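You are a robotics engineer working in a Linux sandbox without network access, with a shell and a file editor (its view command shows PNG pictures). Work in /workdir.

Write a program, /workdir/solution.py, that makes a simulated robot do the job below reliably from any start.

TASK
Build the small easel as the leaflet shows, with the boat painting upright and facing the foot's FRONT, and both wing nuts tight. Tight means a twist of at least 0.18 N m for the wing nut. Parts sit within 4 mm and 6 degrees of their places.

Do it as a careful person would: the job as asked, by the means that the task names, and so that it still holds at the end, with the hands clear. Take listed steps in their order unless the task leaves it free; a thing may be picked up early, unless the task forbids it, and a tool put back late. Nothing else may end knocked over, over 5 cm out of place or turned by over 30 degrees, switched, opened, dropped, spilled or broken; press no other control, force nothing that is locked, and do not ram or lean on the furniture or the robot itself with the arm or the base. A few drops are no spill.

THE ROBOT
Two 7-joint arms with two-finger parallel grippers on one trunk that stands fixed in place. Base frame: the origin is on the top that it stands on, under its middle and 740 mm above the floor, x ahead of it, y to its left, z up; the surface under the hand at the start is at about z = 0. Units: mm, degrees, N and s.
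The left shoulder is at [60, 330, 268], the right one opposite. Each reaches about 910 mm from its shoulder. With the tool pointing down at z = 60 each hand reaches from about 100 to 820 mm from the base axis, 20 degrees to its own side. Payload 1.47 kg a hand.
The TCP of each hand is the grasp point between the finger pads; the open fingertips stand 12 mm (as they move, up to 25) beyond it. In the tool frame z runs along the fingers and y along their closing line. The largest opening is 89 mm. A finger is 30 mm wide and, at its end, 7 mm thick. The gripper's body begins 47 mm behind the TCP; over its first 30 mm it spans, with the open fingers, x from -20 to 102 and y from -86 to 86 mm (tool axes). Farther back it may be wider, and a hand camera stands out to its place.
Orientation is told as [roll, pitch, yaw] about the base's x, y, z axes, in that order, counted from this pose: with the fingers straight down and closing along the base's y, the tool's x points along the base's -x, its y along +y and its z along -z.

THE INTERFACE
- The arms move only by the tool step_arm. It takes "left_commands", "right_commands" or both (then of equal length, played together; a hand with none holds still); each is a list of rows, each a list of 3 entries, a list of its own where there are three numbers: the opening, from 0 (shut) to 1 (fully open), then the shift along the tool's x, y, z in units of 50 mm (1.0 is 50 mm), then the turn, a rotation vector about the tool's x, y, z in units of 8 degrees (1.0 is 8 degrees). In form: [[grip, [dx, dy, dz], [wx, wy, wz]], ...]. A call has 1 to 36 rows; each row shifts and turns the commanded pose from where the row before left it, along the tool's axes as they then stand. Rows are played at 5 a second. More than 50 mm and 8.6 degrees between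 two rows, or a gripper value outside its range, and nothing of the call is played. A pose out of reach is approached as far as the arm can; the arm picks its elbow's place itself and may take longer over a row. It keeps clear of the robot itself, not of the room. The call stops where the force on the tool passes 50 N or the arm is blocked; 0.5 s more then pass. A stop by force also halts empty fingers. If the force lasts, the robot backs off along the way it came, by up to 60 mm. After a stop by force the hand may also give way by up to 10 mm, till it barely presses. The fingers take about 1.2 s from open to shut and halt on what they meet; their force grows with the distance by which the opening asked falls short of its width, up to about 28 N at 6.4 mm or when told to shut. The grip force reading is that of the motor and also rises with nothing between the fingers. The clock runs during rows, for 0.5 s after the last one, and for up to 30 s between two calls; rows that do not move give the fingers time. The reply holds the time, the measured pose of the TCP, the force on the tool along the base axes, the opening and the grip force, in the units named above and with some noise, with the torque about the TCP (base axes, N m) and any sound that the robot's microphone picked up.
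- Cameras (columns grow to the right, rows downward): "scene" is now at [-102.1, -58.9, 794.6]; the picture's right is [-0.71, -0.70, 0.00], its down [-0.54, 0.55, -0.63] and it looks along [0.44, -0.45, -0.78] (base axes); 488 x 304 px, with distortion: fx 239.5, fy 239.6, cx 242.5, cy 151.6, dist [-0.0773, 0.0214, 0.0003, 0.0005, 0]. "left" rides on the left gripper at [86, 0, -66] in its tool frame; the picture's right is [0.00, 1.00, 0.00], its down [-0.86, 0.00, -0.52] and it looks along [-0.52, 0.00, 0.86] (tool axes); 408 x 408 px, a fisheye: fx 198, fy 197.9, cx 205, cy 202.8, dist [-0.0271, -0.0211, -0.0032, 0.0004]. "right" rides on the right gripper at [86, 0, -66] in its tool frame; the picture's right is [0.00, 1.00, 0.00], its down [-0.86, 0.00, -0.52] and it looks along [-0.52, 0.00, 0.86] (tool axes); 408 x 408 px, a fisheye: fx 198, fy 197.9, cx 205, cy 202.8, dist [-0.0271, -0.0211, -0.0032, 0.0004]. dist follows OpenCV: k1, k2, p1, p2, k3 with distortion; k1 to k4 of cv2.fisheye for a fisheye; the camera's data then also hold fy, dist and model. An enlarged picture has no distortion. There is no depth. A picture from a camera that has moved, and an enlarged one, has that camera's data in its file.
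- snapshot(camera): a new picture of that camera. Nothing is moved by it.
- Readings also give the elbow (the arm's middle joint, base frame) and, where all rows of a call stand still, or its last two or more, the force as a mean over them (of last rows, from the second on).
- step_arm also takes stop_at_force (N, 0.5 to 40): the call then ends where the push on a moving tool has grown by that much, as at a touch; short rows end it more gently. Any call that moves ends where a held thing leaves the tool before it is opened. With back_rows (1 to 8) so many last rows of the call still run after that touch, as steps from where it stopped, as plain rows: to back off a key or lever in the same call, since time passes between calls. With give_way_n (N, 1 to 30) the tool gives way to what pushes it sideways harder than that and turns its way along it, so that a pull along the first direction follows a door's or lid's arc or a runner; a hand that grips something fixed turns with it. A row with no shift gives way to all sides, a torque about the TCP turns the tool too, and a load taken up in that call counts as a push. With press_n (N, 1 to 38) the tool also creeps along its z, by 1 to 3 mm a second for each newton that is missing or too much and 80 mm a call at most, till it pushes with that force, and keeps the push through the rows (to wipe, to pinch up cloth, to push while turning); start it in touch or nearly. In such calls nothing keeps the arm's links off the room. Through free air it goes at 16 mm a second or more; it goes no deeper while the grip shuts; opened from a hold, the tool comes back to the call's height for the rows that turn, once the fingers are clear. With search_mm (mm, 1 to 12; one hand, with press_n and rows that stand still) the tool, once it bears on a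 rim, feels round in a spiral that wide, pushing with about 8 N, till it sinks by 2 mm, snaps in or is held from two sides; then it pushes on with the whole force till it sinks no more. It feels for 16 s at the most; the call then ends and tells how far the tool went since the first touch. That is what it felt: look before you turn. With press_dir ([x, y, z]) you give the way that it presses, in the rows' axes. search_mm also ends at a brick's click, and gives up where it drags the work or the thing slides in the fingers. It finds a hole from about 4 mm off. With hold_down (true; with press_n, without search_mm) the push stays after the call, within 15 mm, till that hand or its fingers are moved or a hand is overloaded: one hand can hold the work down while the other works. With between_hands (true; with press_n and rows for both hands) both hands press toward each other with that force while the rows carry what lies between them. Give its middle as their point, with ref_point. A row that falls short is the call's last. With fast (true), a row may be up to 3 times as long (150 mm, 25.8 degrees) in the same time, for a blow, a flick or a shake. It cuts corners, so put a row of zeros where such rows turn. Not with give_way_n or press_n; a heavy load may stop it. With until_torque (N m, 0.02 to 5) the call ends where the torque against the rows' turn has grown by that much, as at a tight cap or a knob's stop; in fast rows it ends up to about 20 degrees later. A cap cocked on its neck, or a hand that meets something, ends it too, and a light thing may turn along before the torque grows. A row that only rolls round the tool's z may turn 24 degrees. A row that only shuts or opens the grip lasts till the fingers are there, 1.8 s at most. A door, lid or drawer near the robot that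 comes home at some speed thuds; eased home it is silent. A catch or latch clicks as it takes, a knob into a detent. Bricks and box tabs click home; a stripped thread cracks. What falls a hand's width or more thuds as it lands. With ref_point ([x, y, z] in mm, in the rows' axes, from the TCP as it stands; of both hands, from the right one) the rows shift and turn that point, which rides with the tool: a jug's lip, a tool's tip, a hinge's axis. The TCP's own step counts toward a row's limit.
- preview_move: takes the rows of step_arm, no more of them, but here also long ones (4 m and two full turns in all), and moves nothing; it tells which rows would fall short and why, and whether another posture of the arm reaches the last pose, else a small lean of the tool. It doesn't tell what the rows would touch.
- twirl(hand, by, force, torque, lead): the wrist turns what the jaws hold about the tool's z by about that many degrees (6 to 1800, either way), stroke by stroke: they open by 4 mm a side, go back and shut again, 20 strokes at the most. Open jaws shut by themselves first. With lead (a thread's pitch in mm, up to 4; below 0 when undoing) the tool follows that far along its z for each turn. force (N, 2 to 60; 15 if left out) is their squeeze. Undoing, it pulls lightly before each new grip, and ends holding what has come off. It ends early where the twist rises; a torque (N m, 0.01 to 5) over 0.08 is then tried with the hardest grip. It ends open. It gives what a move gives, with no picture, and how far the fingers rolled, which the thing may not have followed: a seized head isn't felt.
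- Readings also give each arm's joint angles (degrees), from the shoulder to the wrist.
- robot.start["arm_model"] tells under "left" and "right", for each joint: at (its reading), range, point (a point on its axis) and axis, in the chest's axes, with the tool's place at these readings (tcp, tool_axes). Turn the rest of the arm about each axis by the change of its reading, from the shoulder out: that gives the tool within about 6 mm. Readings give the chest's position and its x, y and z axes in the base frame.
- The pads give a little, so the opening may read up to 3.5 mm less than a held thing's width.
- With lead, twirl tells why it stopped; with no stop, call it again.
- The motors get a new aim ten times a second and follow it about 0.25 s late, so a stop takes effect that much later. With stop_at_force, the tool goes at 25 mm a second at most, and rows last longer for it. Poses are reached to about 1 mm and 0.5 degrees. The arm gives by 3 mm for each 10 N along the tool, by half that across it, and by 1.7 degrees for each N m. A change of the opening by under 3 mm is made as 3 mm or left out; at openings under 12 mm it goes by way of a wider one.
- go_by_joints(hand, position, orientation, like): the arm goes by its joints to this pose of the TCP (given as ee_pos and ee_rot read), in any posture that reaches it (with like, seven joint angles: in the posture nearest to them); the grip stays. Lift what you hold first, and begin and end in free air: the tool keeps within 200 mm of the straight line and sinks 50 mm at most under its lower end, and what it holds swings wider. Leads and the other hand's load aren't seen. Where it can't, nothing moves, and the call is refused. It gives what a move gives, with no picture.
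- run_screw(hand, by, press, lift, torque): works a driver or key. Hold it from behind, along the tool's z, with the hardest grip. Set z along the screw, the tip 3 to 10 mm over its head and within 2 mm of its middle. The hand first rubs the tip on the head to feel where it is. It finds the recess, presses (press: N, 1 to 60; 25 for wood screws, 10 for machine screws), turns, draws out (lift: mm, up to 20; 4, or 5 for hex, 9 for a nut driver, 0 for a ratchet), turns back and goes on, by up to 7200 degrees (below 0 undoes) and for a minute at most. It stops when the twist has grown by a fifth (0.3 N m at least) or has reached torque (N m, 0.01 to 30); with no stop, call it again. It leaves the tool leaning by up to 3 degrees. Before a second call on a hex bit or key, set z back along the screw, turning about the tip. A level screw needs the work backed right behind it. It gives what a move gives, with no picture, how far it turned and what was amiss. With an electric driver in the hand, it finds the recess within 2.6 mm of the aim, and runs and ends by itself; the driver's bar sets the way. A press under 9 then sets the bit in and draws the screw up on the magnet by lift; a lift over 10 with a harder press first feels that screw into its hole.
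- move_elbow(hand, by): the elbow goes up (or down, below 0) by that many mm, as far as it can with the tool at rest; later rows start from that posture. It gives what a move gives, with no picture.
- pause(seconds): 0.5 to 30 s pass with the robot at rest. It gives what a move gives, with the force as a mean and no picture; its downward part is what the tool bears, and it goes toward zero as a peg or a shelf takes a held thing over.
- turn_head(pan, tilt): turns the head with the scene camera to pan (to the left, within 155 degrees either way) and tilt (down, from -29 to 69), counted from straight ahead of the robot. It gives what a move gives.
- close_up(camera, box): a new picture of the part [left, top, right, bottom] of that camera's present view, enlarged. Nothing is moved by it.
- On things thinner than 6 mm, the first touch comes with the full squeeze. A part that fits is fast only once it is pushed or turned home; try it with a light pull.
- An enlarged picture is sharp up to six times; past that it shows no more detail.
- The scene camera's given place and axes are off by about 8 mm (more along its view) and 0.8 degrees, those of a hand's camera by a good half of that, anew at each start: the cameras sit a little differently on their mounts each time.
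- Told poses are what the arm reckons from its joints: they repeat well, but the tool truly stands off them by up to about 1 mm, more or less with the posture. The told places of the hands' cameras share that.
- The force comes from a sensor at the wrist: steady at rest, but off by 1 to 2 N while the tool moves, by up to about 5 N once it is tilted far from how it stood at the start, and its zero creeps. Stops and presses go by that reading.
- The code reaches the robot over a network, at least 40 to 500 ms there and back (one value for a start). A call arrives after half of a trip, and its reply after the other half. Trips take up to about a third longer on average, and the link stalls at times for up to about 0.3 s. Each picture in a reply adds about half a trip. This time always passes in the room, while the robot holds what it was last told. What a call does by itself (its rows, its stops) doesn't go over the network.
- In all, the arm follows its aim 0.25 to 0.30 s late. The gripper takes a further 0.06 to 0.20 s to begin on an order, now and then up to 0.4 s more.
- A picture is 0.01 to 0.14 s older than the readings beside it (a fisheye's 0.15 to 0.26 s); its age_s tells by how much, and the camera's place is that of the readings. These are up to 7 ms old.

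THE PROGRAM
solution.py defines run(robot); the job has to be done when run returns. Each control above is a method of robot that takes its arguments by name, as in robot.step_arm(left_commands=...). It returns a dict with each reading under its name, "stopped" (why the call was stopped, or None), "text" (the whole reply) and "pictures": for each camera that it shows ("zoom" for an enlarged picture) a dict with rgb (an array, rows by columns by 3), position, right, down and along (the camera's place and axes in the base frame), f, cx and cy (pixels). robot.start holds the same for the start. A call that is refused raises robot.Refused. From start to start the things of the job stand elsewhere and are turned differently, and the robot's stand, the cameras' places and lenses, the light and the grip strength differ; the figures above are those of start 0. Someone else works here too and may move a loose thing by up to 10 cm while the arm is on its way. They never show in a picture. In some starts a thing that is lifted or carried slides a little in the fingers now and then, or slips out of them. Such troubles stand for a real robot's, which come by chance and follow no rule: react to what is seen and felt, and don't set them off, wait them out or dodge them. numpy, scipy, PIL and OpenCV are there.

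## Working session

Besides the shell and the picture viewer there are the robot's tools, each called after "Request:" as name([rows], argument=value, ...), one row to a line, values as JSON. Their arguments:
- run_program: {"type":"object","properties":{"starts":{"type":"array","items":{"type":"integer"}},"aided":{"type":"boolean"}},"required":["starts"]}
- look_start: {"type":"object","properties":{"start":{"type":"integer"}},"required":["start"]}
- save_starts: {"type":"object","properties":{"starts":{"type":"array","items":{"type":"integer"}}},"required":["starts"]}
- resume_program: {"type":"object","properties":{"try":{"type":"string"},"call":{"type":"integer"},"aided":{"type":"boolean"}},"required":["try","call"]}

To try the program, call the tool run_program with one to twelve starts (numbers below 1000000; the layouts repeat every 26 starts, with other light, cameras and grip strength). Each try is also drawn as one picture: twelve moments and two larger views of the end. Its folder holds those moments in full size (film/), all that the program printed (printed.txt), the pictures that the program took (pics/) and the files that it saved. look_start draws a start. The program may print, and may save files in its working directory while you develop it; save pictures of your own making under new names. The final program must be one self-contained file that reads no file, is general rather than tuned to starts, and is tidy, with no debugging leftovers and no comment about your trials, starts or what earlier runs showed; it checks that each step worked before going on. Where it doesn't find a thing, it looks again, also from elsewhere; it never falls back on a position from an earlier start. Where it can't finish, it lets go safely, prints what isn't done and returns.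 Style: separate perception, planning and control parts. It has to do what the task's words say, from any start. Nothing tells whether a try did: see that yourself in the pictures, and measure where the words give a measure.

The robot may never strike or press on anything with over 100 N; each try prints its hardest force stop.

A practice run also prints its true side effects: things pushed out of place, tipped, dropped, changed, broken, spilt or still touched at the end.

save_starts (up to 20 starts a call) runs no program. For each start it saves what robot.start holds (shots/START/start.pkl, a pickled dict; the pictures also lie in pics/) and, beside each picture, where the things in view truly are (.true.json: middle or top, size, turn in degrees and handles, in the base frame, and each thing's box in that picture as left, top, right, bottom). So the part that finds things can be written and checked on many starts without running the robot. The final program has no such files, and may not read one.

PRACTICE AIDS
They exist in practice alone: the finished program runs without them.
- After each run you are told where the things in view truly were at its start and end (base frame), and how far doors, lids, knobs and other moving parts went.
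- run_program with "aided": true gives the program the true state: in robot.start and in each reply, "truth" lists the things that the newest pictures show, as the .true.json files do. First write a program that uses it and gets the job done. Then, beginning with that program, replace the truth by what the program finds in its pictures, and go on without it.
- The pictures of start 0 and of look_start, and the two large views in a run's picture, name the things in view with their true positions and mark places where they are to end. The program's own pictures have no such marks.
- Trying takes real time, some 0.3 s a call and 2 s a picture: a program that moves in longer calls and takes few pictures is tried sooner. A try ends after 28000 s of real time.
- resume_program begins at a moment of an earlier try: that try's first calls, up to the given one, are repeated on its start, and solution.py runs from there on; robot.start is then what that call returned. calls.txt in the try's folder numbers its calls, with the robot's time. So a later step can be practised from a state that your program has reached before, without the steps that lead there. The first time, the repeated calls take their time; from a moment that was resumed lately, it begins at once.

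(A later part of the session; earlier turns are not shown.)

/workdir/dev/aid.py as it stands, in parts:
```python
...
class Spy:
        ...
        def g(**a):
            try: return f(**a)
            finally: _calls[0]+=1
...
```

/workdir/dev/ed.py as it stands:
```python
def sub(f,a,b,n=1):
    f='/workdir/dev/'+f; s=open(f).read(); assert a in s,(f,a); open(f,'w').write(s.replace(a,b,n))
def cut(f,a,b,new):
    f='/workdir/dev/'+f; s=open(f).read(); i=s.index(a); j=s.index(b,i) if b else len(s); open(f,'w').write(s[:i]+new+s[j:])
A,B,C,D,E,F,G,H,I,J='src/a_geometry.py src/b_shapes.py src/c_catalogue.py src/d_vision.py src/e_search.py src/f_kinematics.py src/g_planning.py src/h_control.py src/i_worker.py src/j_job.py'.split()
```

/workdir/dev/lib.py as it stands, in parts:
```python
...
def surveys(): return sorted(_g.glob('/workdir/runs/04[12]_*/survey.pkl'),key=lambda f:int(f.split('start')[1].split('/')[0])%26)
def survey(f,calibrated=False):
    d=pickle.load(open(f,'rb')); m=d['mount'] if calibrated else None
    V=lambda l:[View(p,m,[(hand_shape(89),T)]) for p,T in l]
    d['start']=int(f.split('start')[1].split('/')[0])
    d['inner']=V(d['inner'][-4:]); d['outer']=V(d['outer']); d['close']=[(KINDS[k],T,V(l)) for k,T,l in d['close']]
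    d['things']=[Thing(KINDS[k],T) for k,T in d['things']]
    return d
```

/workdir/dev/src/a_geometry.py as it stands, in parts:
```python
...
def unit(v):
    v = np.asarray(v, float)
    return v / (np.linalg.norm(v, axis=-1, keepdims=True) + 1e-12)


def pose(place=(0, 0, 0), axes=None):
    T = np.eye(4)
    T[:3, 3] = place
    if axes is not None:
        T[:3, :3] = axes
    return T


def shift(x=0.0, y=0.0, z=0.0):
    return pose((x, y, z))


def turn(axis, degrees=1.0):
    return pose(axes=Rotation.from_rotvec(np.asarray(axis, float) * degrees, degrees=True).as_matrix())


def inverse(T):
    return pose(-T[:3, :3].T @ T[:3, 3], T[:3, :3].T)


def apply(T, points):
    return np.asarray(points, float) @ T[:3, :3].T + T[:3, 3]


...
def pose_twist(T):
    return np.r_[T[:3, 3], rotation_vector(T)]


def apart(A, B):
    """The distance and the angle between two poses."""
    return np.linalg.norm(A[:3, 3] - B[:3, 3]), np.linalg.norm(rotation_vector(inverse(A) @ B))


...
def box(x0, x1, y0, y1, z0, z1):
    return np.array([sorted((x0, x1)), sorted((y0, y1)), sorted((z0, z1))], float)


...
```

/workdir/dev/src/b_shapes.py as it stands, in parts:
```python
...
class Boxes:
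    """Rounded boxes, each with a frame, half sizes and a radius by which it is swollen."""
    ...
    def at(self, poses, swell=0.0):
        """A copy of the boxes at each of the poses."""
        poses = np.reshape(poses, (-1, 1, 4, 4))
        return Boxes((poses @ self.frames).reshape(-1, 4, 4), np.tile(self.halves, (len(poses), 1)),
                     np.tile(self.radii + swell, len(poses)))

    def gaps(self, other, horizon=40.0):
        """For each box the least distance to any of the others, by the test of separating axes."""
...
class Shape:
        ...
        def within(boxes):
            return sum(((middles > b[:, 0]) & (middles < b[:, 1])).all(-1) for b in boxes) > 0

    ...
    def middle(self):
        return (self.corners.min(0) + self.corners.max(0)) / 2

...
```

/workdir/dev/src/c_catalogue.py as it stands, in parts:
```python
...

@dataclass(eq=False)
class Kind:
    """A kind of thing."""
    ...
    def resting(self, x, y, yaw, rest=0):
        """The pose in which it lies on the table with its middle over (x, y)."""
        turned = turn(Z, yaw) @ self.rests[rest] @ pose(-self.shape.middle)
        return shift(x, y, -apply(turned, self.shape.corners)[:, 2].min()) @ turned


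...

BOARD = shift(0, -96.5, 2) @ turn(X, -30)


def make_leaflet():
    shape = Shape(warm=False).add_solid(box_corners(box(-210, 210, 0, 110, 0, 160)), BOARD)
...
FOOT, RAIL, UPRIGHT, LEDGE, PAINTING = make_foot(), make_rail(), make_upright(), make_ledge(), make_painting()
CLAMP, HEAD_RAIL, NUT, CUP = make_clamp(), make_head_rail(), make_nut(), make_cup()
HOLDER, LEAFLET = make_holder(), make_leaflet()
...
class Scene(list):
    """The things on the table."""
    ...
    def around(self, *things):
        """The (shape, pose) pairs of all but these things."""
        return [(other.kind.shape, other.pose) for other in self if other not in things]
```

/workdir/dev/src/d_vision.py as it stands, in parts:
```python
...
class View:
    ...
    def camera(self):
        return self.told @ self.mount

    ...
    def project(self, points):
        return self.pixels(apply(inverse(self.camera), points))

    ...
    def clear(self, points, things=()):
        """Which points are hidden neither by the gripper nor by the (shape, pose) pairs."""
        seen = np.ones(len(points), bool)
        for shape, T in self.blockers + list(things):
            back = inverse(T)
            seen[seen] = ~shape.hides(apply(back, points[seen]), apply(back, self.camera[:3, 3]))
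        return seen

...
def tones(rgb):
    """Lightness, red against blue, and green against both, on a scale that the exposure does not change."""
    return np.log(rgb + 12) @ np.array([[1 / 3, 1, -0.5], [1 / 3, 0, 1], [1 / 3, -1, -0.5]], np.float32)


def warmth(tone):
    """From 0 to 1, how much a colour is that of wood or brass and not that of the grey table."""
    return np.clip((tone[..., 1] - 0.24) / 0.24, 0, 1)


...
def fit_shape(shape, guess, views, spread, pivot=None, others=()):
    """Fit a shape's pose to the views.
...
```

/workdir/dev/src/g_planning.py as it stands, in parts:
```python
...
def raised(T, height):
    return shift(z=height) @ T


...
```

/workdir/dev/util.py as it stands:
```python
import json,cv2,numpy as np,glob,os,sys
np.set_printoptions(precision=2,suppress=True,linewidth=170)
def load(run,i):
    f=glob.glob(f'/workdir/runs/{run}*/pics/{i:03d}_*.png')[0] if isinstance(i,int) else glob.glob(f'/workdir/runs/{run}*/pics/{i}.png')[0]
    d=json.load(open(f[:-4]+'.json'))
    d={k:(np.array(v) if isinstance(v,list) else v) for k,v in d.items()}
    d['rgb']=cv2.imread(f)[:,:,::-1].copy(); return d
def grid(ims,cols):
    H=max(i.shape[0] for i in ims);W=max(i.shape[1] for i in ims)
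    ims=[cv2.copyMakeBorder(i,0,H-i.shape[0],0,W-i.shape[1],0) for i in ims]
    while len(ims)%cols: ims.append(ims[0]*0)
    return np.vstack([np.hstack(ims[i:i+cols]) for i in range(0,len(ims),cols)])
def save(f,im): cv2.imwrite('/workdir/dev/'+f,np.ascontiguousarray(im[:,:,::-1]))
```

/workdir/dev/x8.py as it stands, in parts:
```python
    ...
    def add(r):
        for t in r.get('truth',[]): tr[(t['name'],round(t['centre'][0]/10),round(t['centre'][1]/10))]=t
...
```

View /workdir/dev/m.png

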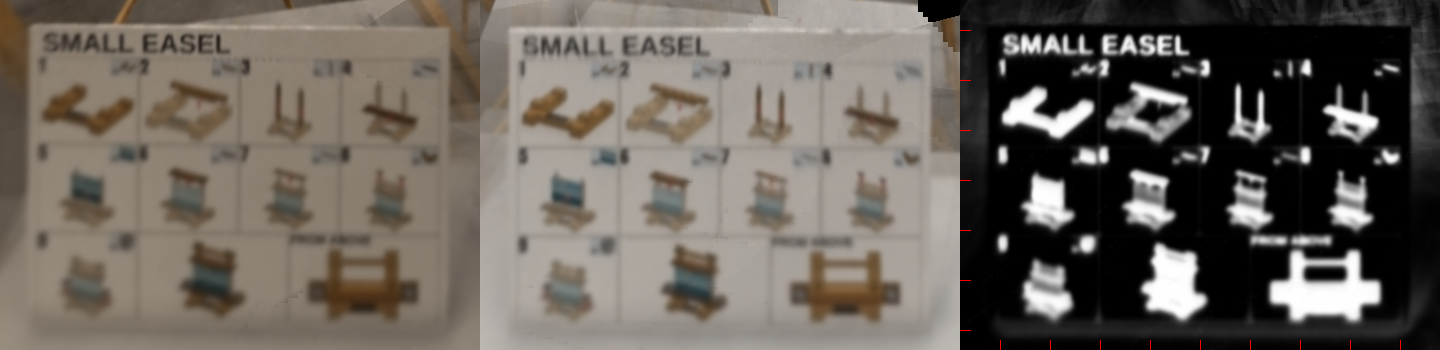

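```bash
cd /workdir/dev; cat > src/e_search.py <<'E'


# ======================================================================================
# Perception, part 2: finding the things on the table
# ======================================================================================

def warm_cue(tone):
    return warmth(tone)


def light_cue(tone):
    return tone[..., 0]


def ink_cue(tone):
    """How much darker than the paper round it a pixel is."""
    light = light_cue(tone)
    return np.clip((cv2.morphologyEx(light, cv2.MORPH_CLOSE, np.ones((31, 31), np.uint8)) - light - 0.1) / 0.4, 0, 1)


def grey_edge_cue(tone):
    """How much the lightness changes at a pixel that is away from all colour."""
    spread = cv2.morphologyEx(light_cue(tone), cv2.MORPH_GRADIENT, np.ones((3, 3), np.uint8))
    return np.clip((spread - 0.06) / 0.16, 0, 1) * (1 - cv2.dilate(warmth(tone), np.ones((5, 5), np.uint8)))


@dataclass
class Pattern:
    """Points, in levels of equal height, where a cue should be strong (weight above 0) or absent (below 0)."""

    cue: callable
    points: np.ndarray
    weights: np.ndarray

    @classmethod
    def of(cls, cue, present, absent):
        return cls(cue, np.vstack([present, absent]),
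                   np.r_[np.full(len(present), 1 / len(present)), np.full(len(absent), -1 / len(absent))])


@functools.lru_cache(maxsize=None)
def pattern(kind, rest):
    """How a thing that lies in this way shows on the table map: by its outline or, the leaflet, by its drawings."""
    if kind is LEAFLET:
        points = np.array([(x, 0, z) for x in range(-200, 201, 3) for z in LEAFLET_LINES])
        inked = np.array([any(left <= x <= right for left, right in LEAFLET_LINES[z]) for x, _, z in points])
        return Pattern.of(ink_cue, apply(BOARD, points[inked]), apply(BOARD, points[~inked]))
    covered = np.zeros((340, 340), np.uint8)
    for solid in kind.shape.solids:
        cv2.fillConvexPoly(covered, cv2.convexHull(np.int32(apply(kind.resting(170, 170, 0, rest), solid)[:, 1::-1].round())), 1)
    away = cv2.distanceTransform(1 - covered, cv2.DIST_L2, 3)
    cue, height, near, far = (grey_edge_cue, 24, 12, 26) if kind is CUP else (warm_cue, 12, 4, 11)
    present, absent = (np.c_[np.argwhere(cells) - 170, np.full(cells.sum(), height)] for cells in (covered > 0, (away > near) & (away < far)))
    return Pattern.of(cue, present, absent)


@dataclass
class Guess:
    """Where a thing may lie, and how well the table map bears that out."""

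    kind: Kind
    rest: int
    x: float
    y: float
    yaw: float
    score: float

    def thing(self, turned=0.0):
        T = shift(self.x, self.y) @ turn(Z, self.yaw) if self.kind is LEAFLET else self.kind.resting(self.x, self.y, self.yaw + turned, self.rest)
        return Thing(self.kind, T, ROUGH)

    @functools.cached_property
    def boxes(self):
        return self.kind.shape.boxes.at(self.thing().pose)

    def overlaps(self, boxes):
        return self.boxes.gaps(boxes).min() < -6


class TableMap:
    """What several views show of a part of the table, laid out as if seen from straight above."""

    CELL = 3.0

    def __init__(self, views, area, screens=()):
        self.views, self.screens = views, screens
        self.grid = np.stack(np.meshgrid(*(np.arange(*span, self.CELL) for span in area[:2]), 0.0, indexing='ij'), -1)[:, :, 0]
        self.cues, self.layers = {}, {}

    def layer(self, cue, height):
        """A cue's mean over the views on a level plane; steep views count most, and screened ones not at all."""
        if cue not in self.cues:
            self.cues[cue] = [cue(tones(view.smooth)) for view in self.views]
        if (cue, height) not in self.layers:
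            points = self.grid + Z * height
            few = points[::4, ::4]
            total, weights = np.zeros((2, *points.shape[:2]))
            for view, picture in zip(self.views, self.cues[cue]):
                pixels = view.project(points).astype(np.float32)
                weight = view.clear(few.reshape(-1, 3), self.screens).reshape(few.shape[:2])
                weight = cv2.erode(weight.astype(np.float32), np.ones((3, 3))) * unit(view.camera[:3, 3] - few)[..., 2] ** 4
                weight = cv2.resize(weight, points.shape[1::-1]) * view.within(pixels)
                total += weight * cv2.remap(picture, pixels, None, cv2.INTER_LINEAR)
                weights += weight
            self.layers[cue, height] = (total / (weights + 1e-4)).astype(np.float32)
        return self.layers[cue, height]

    def matches(self, marks, yaw):
        """How well the pattern, turned by this angle, fits at each cell."""
        points = apply(turn(Z, yaw), marks.points)
        cells = np.round(points[:, :2] / self.CELL).astype(int)
        half = np.abs(cells).max(0)
        score = 0
        for height in np.unique(marks.points[:, 2]):
            level = marks.points[:, 2] == height
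            kernel = np.zeros(2 * half + 1, np.float32)
            np.add.at(kernel, tuple((cells[level] + half).T), marks.weights[level])
            score = score + cv2.filter2D(self.layer(marks.cue, height), -1, kernel, borderType=cv2.BORDER_CONSTANT)
        return score

    def guesses(self, kind, least, yaws=None):
        """Where a thing of this kind may lie, the likeliest first."""
        size = np.ptp(kind.shape.corners, axis=0).max()
        if yaws is None:
            yaws = np.arange(0, 360 / len(kind.twins), np.clip(900 / size, 4, 30))
        found = []
        for rest in range(len(kind.rests)):
            scores = np.array([self.matches(pattern(kind, rest), yaw) for yaw in yaws])
            best = scores.max(0)
            for cell in np.argwhere((best > least) & (best == cv2.dilate(best, np.ones((9, 9), np.uint8)))):
                found.append(Guess(kind, rest, *self.grid[(*cell,)][:2], yaws[scores[(slice(None), *cell)].argmax()], best[(*cell,)]))
        return sorted(found, key=lambda guess: -guess.score)
E
python - <<'E'
from ed import *
sub(C,'''BOARD = shift(0, -96.5, 2) @ turn(X, -30)
''','''BOARD = shift(0, -96.5, 2) @ turn(X, -30)
LEAFLET_LINES = {286: [(-197, -11)], 250: [], 213: [(-195, -115), (-93, -12), (33, 67), (128, 176)], 178: [],
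                 125: [(-169, -133), (-69, -31), (33, 67), (133, 167)], 93: [], 36: [(-171, -132), (-52, 0), (70, 180)]}
''')
sub(C,'''@dataclass(eq=False)
class Thing:''','''ROUGH = 10.0


@dataclass(eq=False)
class Thing:''')
E
cat > t.py <<'E'
from lib import *
from multiprocessing import Pool
AREA=box(-150,1050,-1150,450,0,0)
def job(f):
    d=survey(f); t0=time.time(); out=f"{d['start']:4d} "
    m=TableMap(d['inner'],AREA); g=m.guesses(LEAFLET,.1); tr=[t for t in d['things'] if t.kind is LEAFLET][0]
    out+='leaf %.2f/%.2f %s |'%(g[0].score,max([h.score for h in g if np.hypot(h.x-g[0].x,h.y-g[0].y)>40]+[0]),pose_twist(inverse(tr.pose)@g[0].thing().pose)[[0,1,5]].round())
    m=TableMap(d['inner'],AREA,[(LEAFLET.shape,g[0].thing().pose)])
    for kind in (FOOT,LEDGE,CLAMP,UPRIGHT,HEAD_RAIL,RAIL,HOLDER,NUT,CUP):
        gs=m.guesses(kind,.1); ts=[t for t in d['things'] if t.kind is kind]
        others=sum((t.kind.shape.boxes.at(t.pose) for t in d['things'] if t.kind is not kind and not(kind is HOLDER and t.kind is PAINTING)),Boxes.of([]))
        near=lambda h,t:np.hypot(h.x-t.middle[0],h.y-t.middle[1])
        out+=' '+kind.name[:4]
        for t in ts:
            hs=[h for h in gs if near(h,t)<25]; out+=' %.2f(%d)'%(hs[0].score,near(hs[0],t)) if hs else ' MISS'
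        own=sum((t.kind.shape.boxes.at(t.pose) for t in ts),others)
        fa=next((h for h in gs if not h.overlaps(own) and min(near(h,t) for t in ts)>25),None)
        out+='/%.2f'%(fa.score if fa else 0)
    return out+' %ds'%(time.time()-t0)
cv2.setNumThreads(1)
with Pool(2) as p:
    for o in p.imap(job,surveys()): print(o,flush=True)
E
OMP_NUM_THREADS=1 python t.py
```

```text
   0 leaf 0.40/0.38 [  0. -12.   0.] | foot 0.78(6)/0.30 ledg 0.75(5)/0.72 canv 0.86(4)/0.65 upri 0.72(4) 0.73(7)/0.71 head 0.79(3)/0.74 back 0.85(3)/0.67 hold 0.37(2)/0.66 wing 0.64(6) 0.62(7)/0.69 dipp 0.49(9) 0.74(2)/0.63 11s
  27 leaf 0.61/0.30 [ 1. -6.  0.] | foot 0.77(5)/0.33 ledg 0.73(4)/0.74 canv 0.90(6)/0.71 upri 0.72(6) 0.69(5)/0.73 head 0.88(5)/0.81 back 0.74(7)/0.84 hold 0.23(5)/0.68 wing 0.60(2) 0.69(7)/0.70 dipp 0.77(7) 0.67(12)/0.61 11s
  54 leaf 0.63/0.35 [-11. -10.  -2.] | foot 0.71(15)/0.35 ledg 0.71(17)/0.60 canv 0.90(13)/0.71 upri 0.72(20) 0.73(21)/0.77 head 0.90(12)/0.75 back 0.74(18)/0.85 hold 0.29(10)/0.72 wing 0.70(15) 0.69(13)/0.73 dipp MISS 0.70(11)/0.66 11s
  81 leaf 0.62/0.35 [-5.  5.  1.] | foot 0.69(5)/0.35 ledg 0.82(9)/0.71 canv 0.89(5)/0.67 upri 0.76(5) 0.77(5)/0.70 head 0.88(2)/0.75 back 0.92(6)/0.77 hold 0.34(3)/0.62 wing 0.71(4) 0.59(3)/0.74 dipp 0.55(5) 0.77(5)/0.79 11s
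 108 leaf 0.62/0.31 [-4. -2. -2.] | foot 0.69(8)/0.34 ledg 0.83(8)/0.65 canv 0.87(8)/0.71 upri 0.85(8) 0.82(8)/0.66 head 0.87(8)/0.76 back 0.88(2)/0.70 hold 0.23(5)/0.66 wing 0.68(10) 0.74(3)/0.74 dipp 0.55(5) 0.60(5)/0.62 10s
  31 leaf 0.62/0.33 [ 1. -4.  1.] | foot 0.69(5)/0.34 ledg 0.85(12)/0.56 canv 0.88(4)/0.77 upri 0.87(7) 0.80(10)/0.73 head 0.88(1)/0.77 back 0.84(6)/0.70 hold 0.34(3)/0.68 wing 0.62(5) 0.64(3)/0.70 dipp 0.55(5) 0.76(7)/0.65 11s
  58 leaf 0.47/0.28 [-2. -2. -1.] | foot 0.69(2)/0.33 ledg 0.80(11)/0.79 canv 0.81(3)/0.77 upri 0.72(4) 0.68(6)/0.75 head 0.71(2)/0.78 back 0.83(5)/0.85 hold 0.19(3)/0.72 wing 0.53(2) 0.63(4)/0.72 dipp 0.75(7) 0.62(7)/0.76 10s
  85 leaf 0.63/0.34 [ 0. -3. -1.] | foot 0.74(3)/0.34 ledg 0.86(4)/0.71 canv 0.82(5)/0.69 upri 0.82(2) 0.85(3)/0.76 head 0.89(1)/0.81 back 0.92(5)/0.87 hold 0.25(1)/0.63 wing 0.61(1) 0.66(7)/0.75 dipp 0.87(2) 0.51(4)/0.78 11s
   8 leaf 0.61/0.34 [-6. -5. -1.] | foot 0.62(5)/0.34 ledg 0.72(5)/0.70 canv 0.90(5)/0.68 upri 0.69(8) 0.66(8)/0.66 head 0.87(6)/0.70 back 0.91(8)/0.74 hold 0.37(5)/0.64 wing 0.73(6) 0.72(4)/0.70 dipp 0.74(6) 0.68(5)/0.75 10s
 113 leaf 0.56/0.33 [-10.  -2.  -2.] | foot 0.69(10)/0.35 ledg 0.77(8)/0.66 canv 0.87(8)/0.73 upri 0.83(8) 0.81(8)/0.70 head 0.83(8)/0.82 back 0.81(10)/0.83 hold 0.25(7)/0.65 wing 0.46(5) 0.65(7)/0.71 dipp 0.54(9) 0.76(6)/0.78 10s
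  36 leaf 0.60/0.29 [1. 4. 1.] | foot 0.68(8)/0.34 ledg 0.71(13)/0.69 canv 0.83(7)/0.72 upri 0.67(10) 0.70(11)/0.79 head 0.90(6)/0.79 back 0.79(5)/0.84 hold 0.25(6)/0.70 wing 0.54(9) 0.64(7)/0.71 dipp 0.65(9) 0.80(2)/0.79 10s
  63 leaf 0.63/0.35 [  0. -11.  -2.] | foot 0.64(8)/0.32 ledg 0.73(12)/0.66 canv 0.87(8)/0.70 upri 0.72(11) 0.69(12)/0.70 head 0.93(9)/0.72 back 0.81(4)/0.70 hold 0.32(7)/0.70 wing 0.69(6) 0.66(6)/0.67 dipp 0.74(7) 0.88(6)/0.77 10s
  90 leaf 0.65/0.34 [  5. -10.  -1.] | foot 0.71(5)/0.34 ledg 0.73(8)/0.64 canv 0.92(6)/0.66 upri 0.68(6) 0.64(7)/0.78 head 0.80(7)/0.79 back 0.86(9)/0.85 hold 0.27(3)/0.58 wing 0.63(8) 0.74(7)/0.73 dipp 0.66(2) 0.58(9)/0.78 10s
 117 leaf 0.63/0.32 [4. 4. 1.] | foot 0.73(3)/0.34 ledg 0.84(14)/0.72 canv 0.89(4)/0.69 upri 0.82(9) 0.81(10)/0.80 head 0.93(5)/0.79 back 0.84(5)/0.83 hold 0.33(3)/0.62 wing 0.75(7) 0.70(6)/0.73 dipp 0.46(7) 0.51(7)/0.76 10s
```

```bash
cd /workdir/dev; cat > t2.py <<'E'
from lib import *
AREA=box(-150,1050,-1150,450,0,0)
rows=[]
for i in (0,2,6):
    d=survey(surveys()[i]); tr=[t for t in d['things'] if t.kind is LEAFLET][0]
    m0=TableMap(d['inner'],AREA); m=TableMap(d['inner'],AREA,[(LEAFLET.shape,tr.pose)])
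    h=np.unique(pattern(LEAFLET,0).points[:,2])[2]
    L=m.layer(light_cue,0)
    for im in (m0.layer(ink_cue,h),m.layer(warm_cue,12),m.layer(grey_edge_cue,24),np.exp(L)/255):
        rows.append(np.repeat((np.clip(im,0,1)[::-1,::-1]*255).astype(np.uint8)[...,None],3,2))
save('m.png',cv2.resize(grid(rows,4),None,fx=.8,fy=.8,interpolation=cv2.INTER_AREA))
E
python t2.py
```

```text
(no output)
```

View /workdir/dev/m.png

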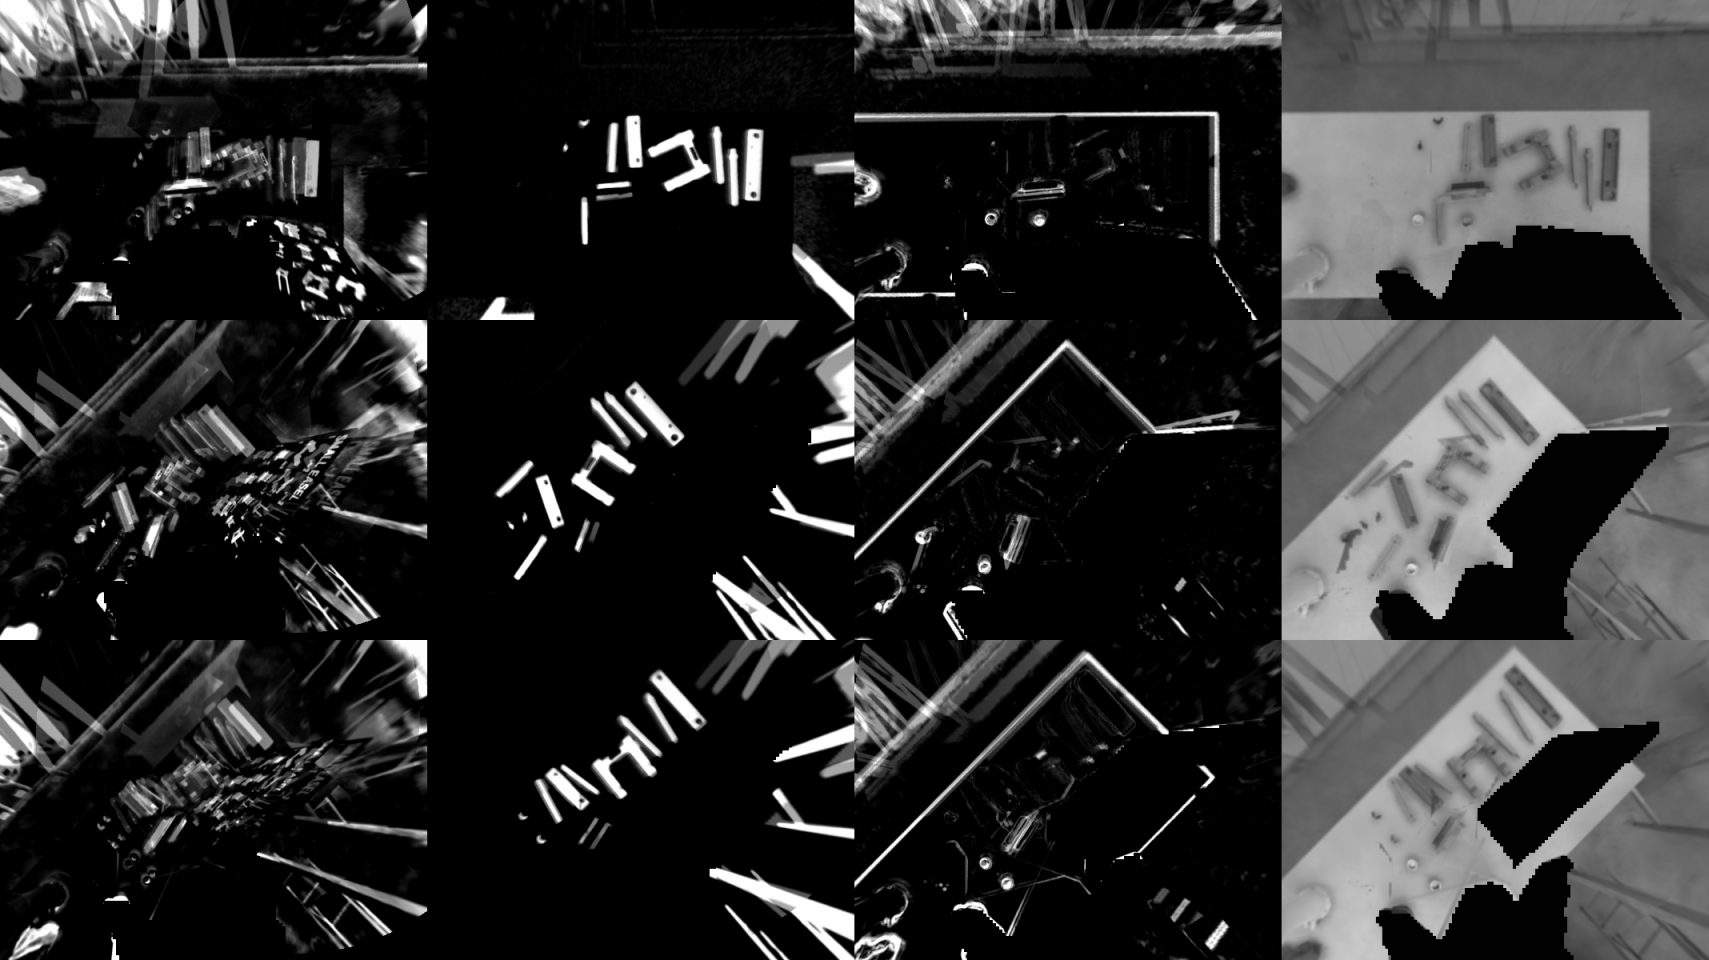

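```bash
cd /workdir/dev; python - <<'E'
from ed import *
sub(E,'''def warm_cue(tone):
    return warmth(tone)


''','')
sub(E,'(warm_cue, 12, 4, 11)','(warmth, 12, 4, 11)')
sub(E,'np.ones((3, 3))) * unit','np.ones((5, 5))) * unit')
sub(E,'''    def matches(self, marks, yaw):''','''    @functools.cached_property
    def table(self):
        """The cells of the table's top, which is the largest light patch."""
        light = self.layer(light_cue, 0)
        patches = cv2.morphologyEx(np.uint8(light > np.percentile(light, 93) - 0.27), cv2.MORPH_OPEN, np.ones((5, 5), np.uint8))
        _, labels, sizes, _ = cv2.connectedComponentsWithStats(patches)
        largest = cv2.findNonZero(np.uint8(labels == 1 + sizes[1:, cv2.CC_STAT_AREA].argmax()))
        return cv2.dilate(cv2.fillConvexPoly(0 * patches, cv2.convexHull(largest), 1), np.ones((9, 9), np.uint8)) > 0

    def matches(self, marks, yaw):''')
sub(E,"np.argwhere((best > least) &","np.argwhere(self.table & (best > least) &")
open('/workdir/dev/'+E,'a').write('''

def measure(thing, views, scene, spread, yaw_spread=None):
    """Fit a thing that stands on something level; `spread` is how far off it may be."""
    size = np.linalg.norm(np.ptp(thing.kind.shape.corners, axis=0))
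    others = scene.around(thing) + ([(PAINTING.shape, in_holder(thing.pose))] if thing.kind is HOLDER else [])
    rise = 0.6 * spread if thing.doubt >= ROUGH else 0.5
    return fit_shape(thing.kind.shape, thing.pose, views, [spread, spread, rise, 0.15, 0.15, yaw_spread or 100 * spread / size], others=others)


def in_holder(T):
    return shift(z=8) @ T
''')
E
cat > t.py <<'E'
from lib import *
from multiprocessing import Pool
AREA=box(-150,1050,-1150,450,0,0)
WOOD=(FOOT,LEDGE,CLAMP,UPRIGHT,HEAD_RAIL,RAIL)
def job(f):
    d=survey(f); t0=time.time(); out=f"{d['start']:4d} "
    lf=[t for t in d['things'] if t.kind is LEAFLET][0]
    m=TableMap(d['inner'],AREA,[(LEAFLET.shape,lf.pose)]); scene=Scene([lf])
    G={k:m.guesses(k,.12 if k is HOLDER else .35) for k in WOOD+(HOLDER,NUT,CUP)}
    for kind,T,vs in d['close']:
        if kind is LEAFLET: continue
        if kind is PAINTING: kind=HOLDER; T=raised(T,-8)
        mid=apply(T,kind.shape.middle); res=[]
        for k in (WOOD if kind in WOOD else [kind]):
            for r in range(len(k.rests)):
                g=next((g for g in G[k] if g.rest==r and np.hypot(g.x-mid[0],g.y-mid[1])<40),None)
                if g is None: continue
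                for a in (range(0,360//(2-r),45) if k is NUT else [0] if len(k.twins)>1 and r==0 and k is not UPRIGHT or k is FOOT else [0,180]):
                    th=g.thing(a); fit=measure(th,vs,scene,8,18 if k is NUT else None)
                    e=min((apart(fit.pose@pose(k.shape.middle),T@tw@pose(k.shape.middle)) for tw in k.twins),key=lambda e:e[1]) if k is kind else (99,99)
                    res.append((fit.merit,fit.support,e[1]<12 and e[0]<20,k.name[:4]+str(r),e))
        res.sort(reverse=True); ok=[x for x in res if x[2]]; bad=[x for x in res if not x[2]]
        out+=f'\n   {kind.name[:5]} '+('m%.2f s%.2f e%.0f/%.0f'%(ok[0][0],ok[0][1],*ok[0][4]) if ok else 'NONE')+(' | %s m%.2f s%.2f'%(bad[0][3],bad[0][0],bad[0][1]) if bad else '')
    return out+'\n %ds'%(time.time()-t0)
cv2.setNumThreads(1)
with Pool(2) as p: o='\n'.join(p.map(job,surveys()))
open('rec.out','w').write(o)
import re,collections
R=collections.defaultdict(list)
for l in o.splitlines():
    m=re.match(r'   (\w+) +m(\S+) s(\S+) e(\d+)/(\d+)(?: \| (\w+) m(\S+) s(\S+))?',l)
    if m: R[m[1]].append([float(m[i] or 0) for i in(2,3,4,5,7,8)])
    elif 'NONE' in l: print(l)
for k,v in R.items():
    v=np.array(v); print(k,len(v),'min',v[:,:2].min(0),'med',np.median(v[:,:2],0),'err',v[:,2:4].max(0),'bad max',v[:,4:].max(0),'margin',np.sort(v[:,0]-v[:,4])[:3])
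print(re.findall(r' \d+s\n',o))
E
OMP_NUM_THREADS=1 python t.py
```

```text
ledge 14 min [0.46 0.82] med [0.54 0.88] err [15.  1.] bad max [0.6  0.89] margin [-0.09 -0.02  0.04]
uprig 28 min [0.51 0.87] med [0.58 0.92] err [14.  1.] bad max [0.44 0.84] margin [0.14 0.14 0.14]
foot 14 min [0.57 0.88] med [0.59 0.94] err [15.  1.] bad max [0. 0.] margin [0.57 0.57 0.58]
canva 14 min [0.59 0.85] med [0.64 0.99] err [15.  1.] bad max [0.53 0.91] margin [0.12 0.13 0.13]
head 14 min [0.54 0.77] med [0.64 0.95] err [14.  1.] bad max [0.46 0.68] margin [0.23 0.25 0.25]
holde 14 min [0.32 0.63] med [0.41 0.81] err [12.  1.] bad max [0. 0.] margin [0.32 0.33 0.36]
wing 28 min [0.43 0.73] med [0.52 0.9 ] err [12.  1.] bad max [0.36 0.66] margin [0.15 0.17 0.18]
dippe 28 min [0.41 0.65] med [0.53 0.74] err [14. 10.] bad max [0. 0.] margin [0.41 0.48 0.49]
back 14 min [0.47 0.85] med [0.57 0.95] err [13.  1.] bad max [0.73 0.93] margin [-0.12  0.    0.02]
[' 12s\n', ' 11s\n', ' 11s\n', ' 12s\n', ' 11s\n', ' 12s\n', ' 12s\n', ' 11s\n', ' 11s\n', ' 11s\n', ' 11s\n', ' 12s\n', ' 11s\n']
```

```bash
cd /workdir/dev; grep -E "^ *[0-9]+ $|ledge|back" rec.out | paste - - - | cut -c1-150; cat > t2.py <<'E'
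from lib import *
ims=[]
for kind in (RAIL,LEDGE):
  for f in surveys()[:6]:
    d=survey(f)
    ims+=[cv2.resize(vs[1].rgb,(280,280),interpolation=cv2.INTER_AREA) for k,T,vs in d['close'] if k is kind]
save('m.png',grid(ims,6))
E
python t2.py
```

```text
   0 	   ledge m0.55 s0.91 e6/0 | back1 m0.45 s0.74	   uprig m0.58 s0.90 e5/0 | back0 m0.41 s0.79
   uprig m0.57 s0.91 e5/0 | back0 m0.40 s0.70	   head  m0.66 s0.87 e6/0 | back2 m0.32 s0.52	   back  m0.60 s0.86 e7/0 | head1 m0.44 s0.68
  27 	   ledge m0.53 s0.82 e4/0 | head0 m0.39 s0.74	   back  m0.57 s0.94 e4/0 | back2 m0.46 s0.83
   head  m0.54 s0.83 e5/0 | back0 m0.23 s0.32	  54 	   ledge m0.49 s0.85 e15/0 | head1 m0.51 s0.89
   back  m0.47 s0.85 e13/0 | back2 m0.40 s0.71	   head  m0.59 s0.77 e14/1 | back1 m0.31 s0.20	  81 
   ledge m0.55 s0.84 e5/1 | canv0 m0.40 s0.67	   uprig m0.60 s0.94 e4/1 | back0 m0.43 s0.83	   uprig m0.60 s0.95 e3/1 | back0 m0.44 s0.77
   head  m0.59 s1.00 e4/1 | back1 m0.34 s0.56	   back  m0.52 s1.00 e5/1 | back2 m0.52 s0.89	 108 
   ledge m0.55 s0.87 e10/1 | head1 m0.43 s0.80	   uprig m0.61 s0.92 e7/1 | back0 m0.44 s0.82	   uprig m0.61 s0.89 e6/0 | back0 m0.44 s0.81
   head  m0.77 s1.00 e8/0 | back0 m0.46 s0.58	   back  m0.48 s0.95 e7/0 | back2 m0.39 s0.65	  31 
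   ledge m0.56 s0.94 e4/0 | canv0 m0.41 s0.73	   uprig m0.63 s0.94 e4/0 | back0 m0.44 s0.82	   uprig m0.61 s0.92 e3/0 | back0 m0.43 s0.80
   head  m0.67 s1.00 e3/0 | back2 m0.38 s0.68	   back  m0.62 s0.98 e3/0 | back2 m0.57 s0.90	  58 
   ledge m0.54 s0.88 e11/1 | back1 m0.41 s0.76	   uprig m0.59 s0.92 e7/0 | back0 m0.38 s0.76	   uprig m0.57 s0.90 e8/1 | back0 m0.37 s0.73
   back  m0.55 s0.95 e9/1 | head1 m0.36 s0.72	   head  m0.69 s0.95 e7/1 | back0 m0.44 s0.57	  85 
   ledge m0.51 s0.83 e5/1 | back0 m0.60 s0.83	   uprig m0.51 s0.93 e3/0 | back0 m0.35 s0.74	   head  m0.64 s0.95 e5/0 | back1 m0.31 s0.44
   back  m0.75 s1.00 e4/0 | back2 m0.73 s0.90	   8 	   ledge m0.56 s0.92 e5/0 | ledg0 m0.37 s0.67
   uprig m0.58 s0.95 e5/0 | back0 m0.44 s0.81	   uprig m0.58 s0.94 e5/0 | back0 m0.42 s0.84	   head  m0.61 s0.82 e3/0 | back1 m0.31 s0.24
   back  m0.57 s0.98 e4/0 | back2 m0.51 s0.93	 113 	   ledge m0.46 s0.84 e7/1 | canv0 m0.35 s0.57
   uprig m0.57 s0.94 e7/0 | back0 m0.43 s0.81	   uprig m0.58 s0.93 e7/0 | back0 m0.44 s0.79	   back  m0.48 s0.98 e7/0 | head0 m0.60 s0.93
  36 	   ledge m0.50 s0.92 e10/0 | head0 m0.28 s0.63	   uprig m0.61 s0.91 e10/0 | back0 m0.44 s0.83
   uprig m0.59 s0.87 e9/1 | back0 m0.38 s0.83	   head  m0.70 s1.00 e11/0 | back0 m0.39 s0.63	   back  m0.67 s0.99 e10/1 | back2 m0.61 s0.90
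  63 	   ledge m0.55 s0.98 e9/0 | head1 m0.36 s0.70	   uprig m0.57 s0.92 e8/0 | back0 m0.41 s0.77
   uprig m0.56 s0.93 e8/0 | back0 m0.40 s0.84	   head  m0.59 s1.00 e8/0 | back1 m0.36 s0.56	   back  m0.59 s0.95 e5/0 | back2 m0.53 s0.92
  90 	   ledge m0.52 s0.95 e5/0 | canv1 m0.33 s0.65	   uprig m0.62 s0.92 e6/0 | back0 m0.44 s0.79
   uprig m0.61 s0.94 e4/0 | back0 m0.44 s0.82	   head  m0.62 s0.96 e6/0 | back1 m0.35 s0.62	   back  m0.57 s0.96 e5/0 | back2 m0.53 s0.86
 117 	   ledge m0.53 s0.88 e9/1 | head1 m0.49 s0.89	   uprig m0.57 s0.92 e7/1 | back0 m0.32 s0.75
   head  m0.71 s1.00 e8/0 | back0 m0.40 s0.64	   back  m0.55 s0.94 e8/1 | back2 m0.40 s0.75	
```

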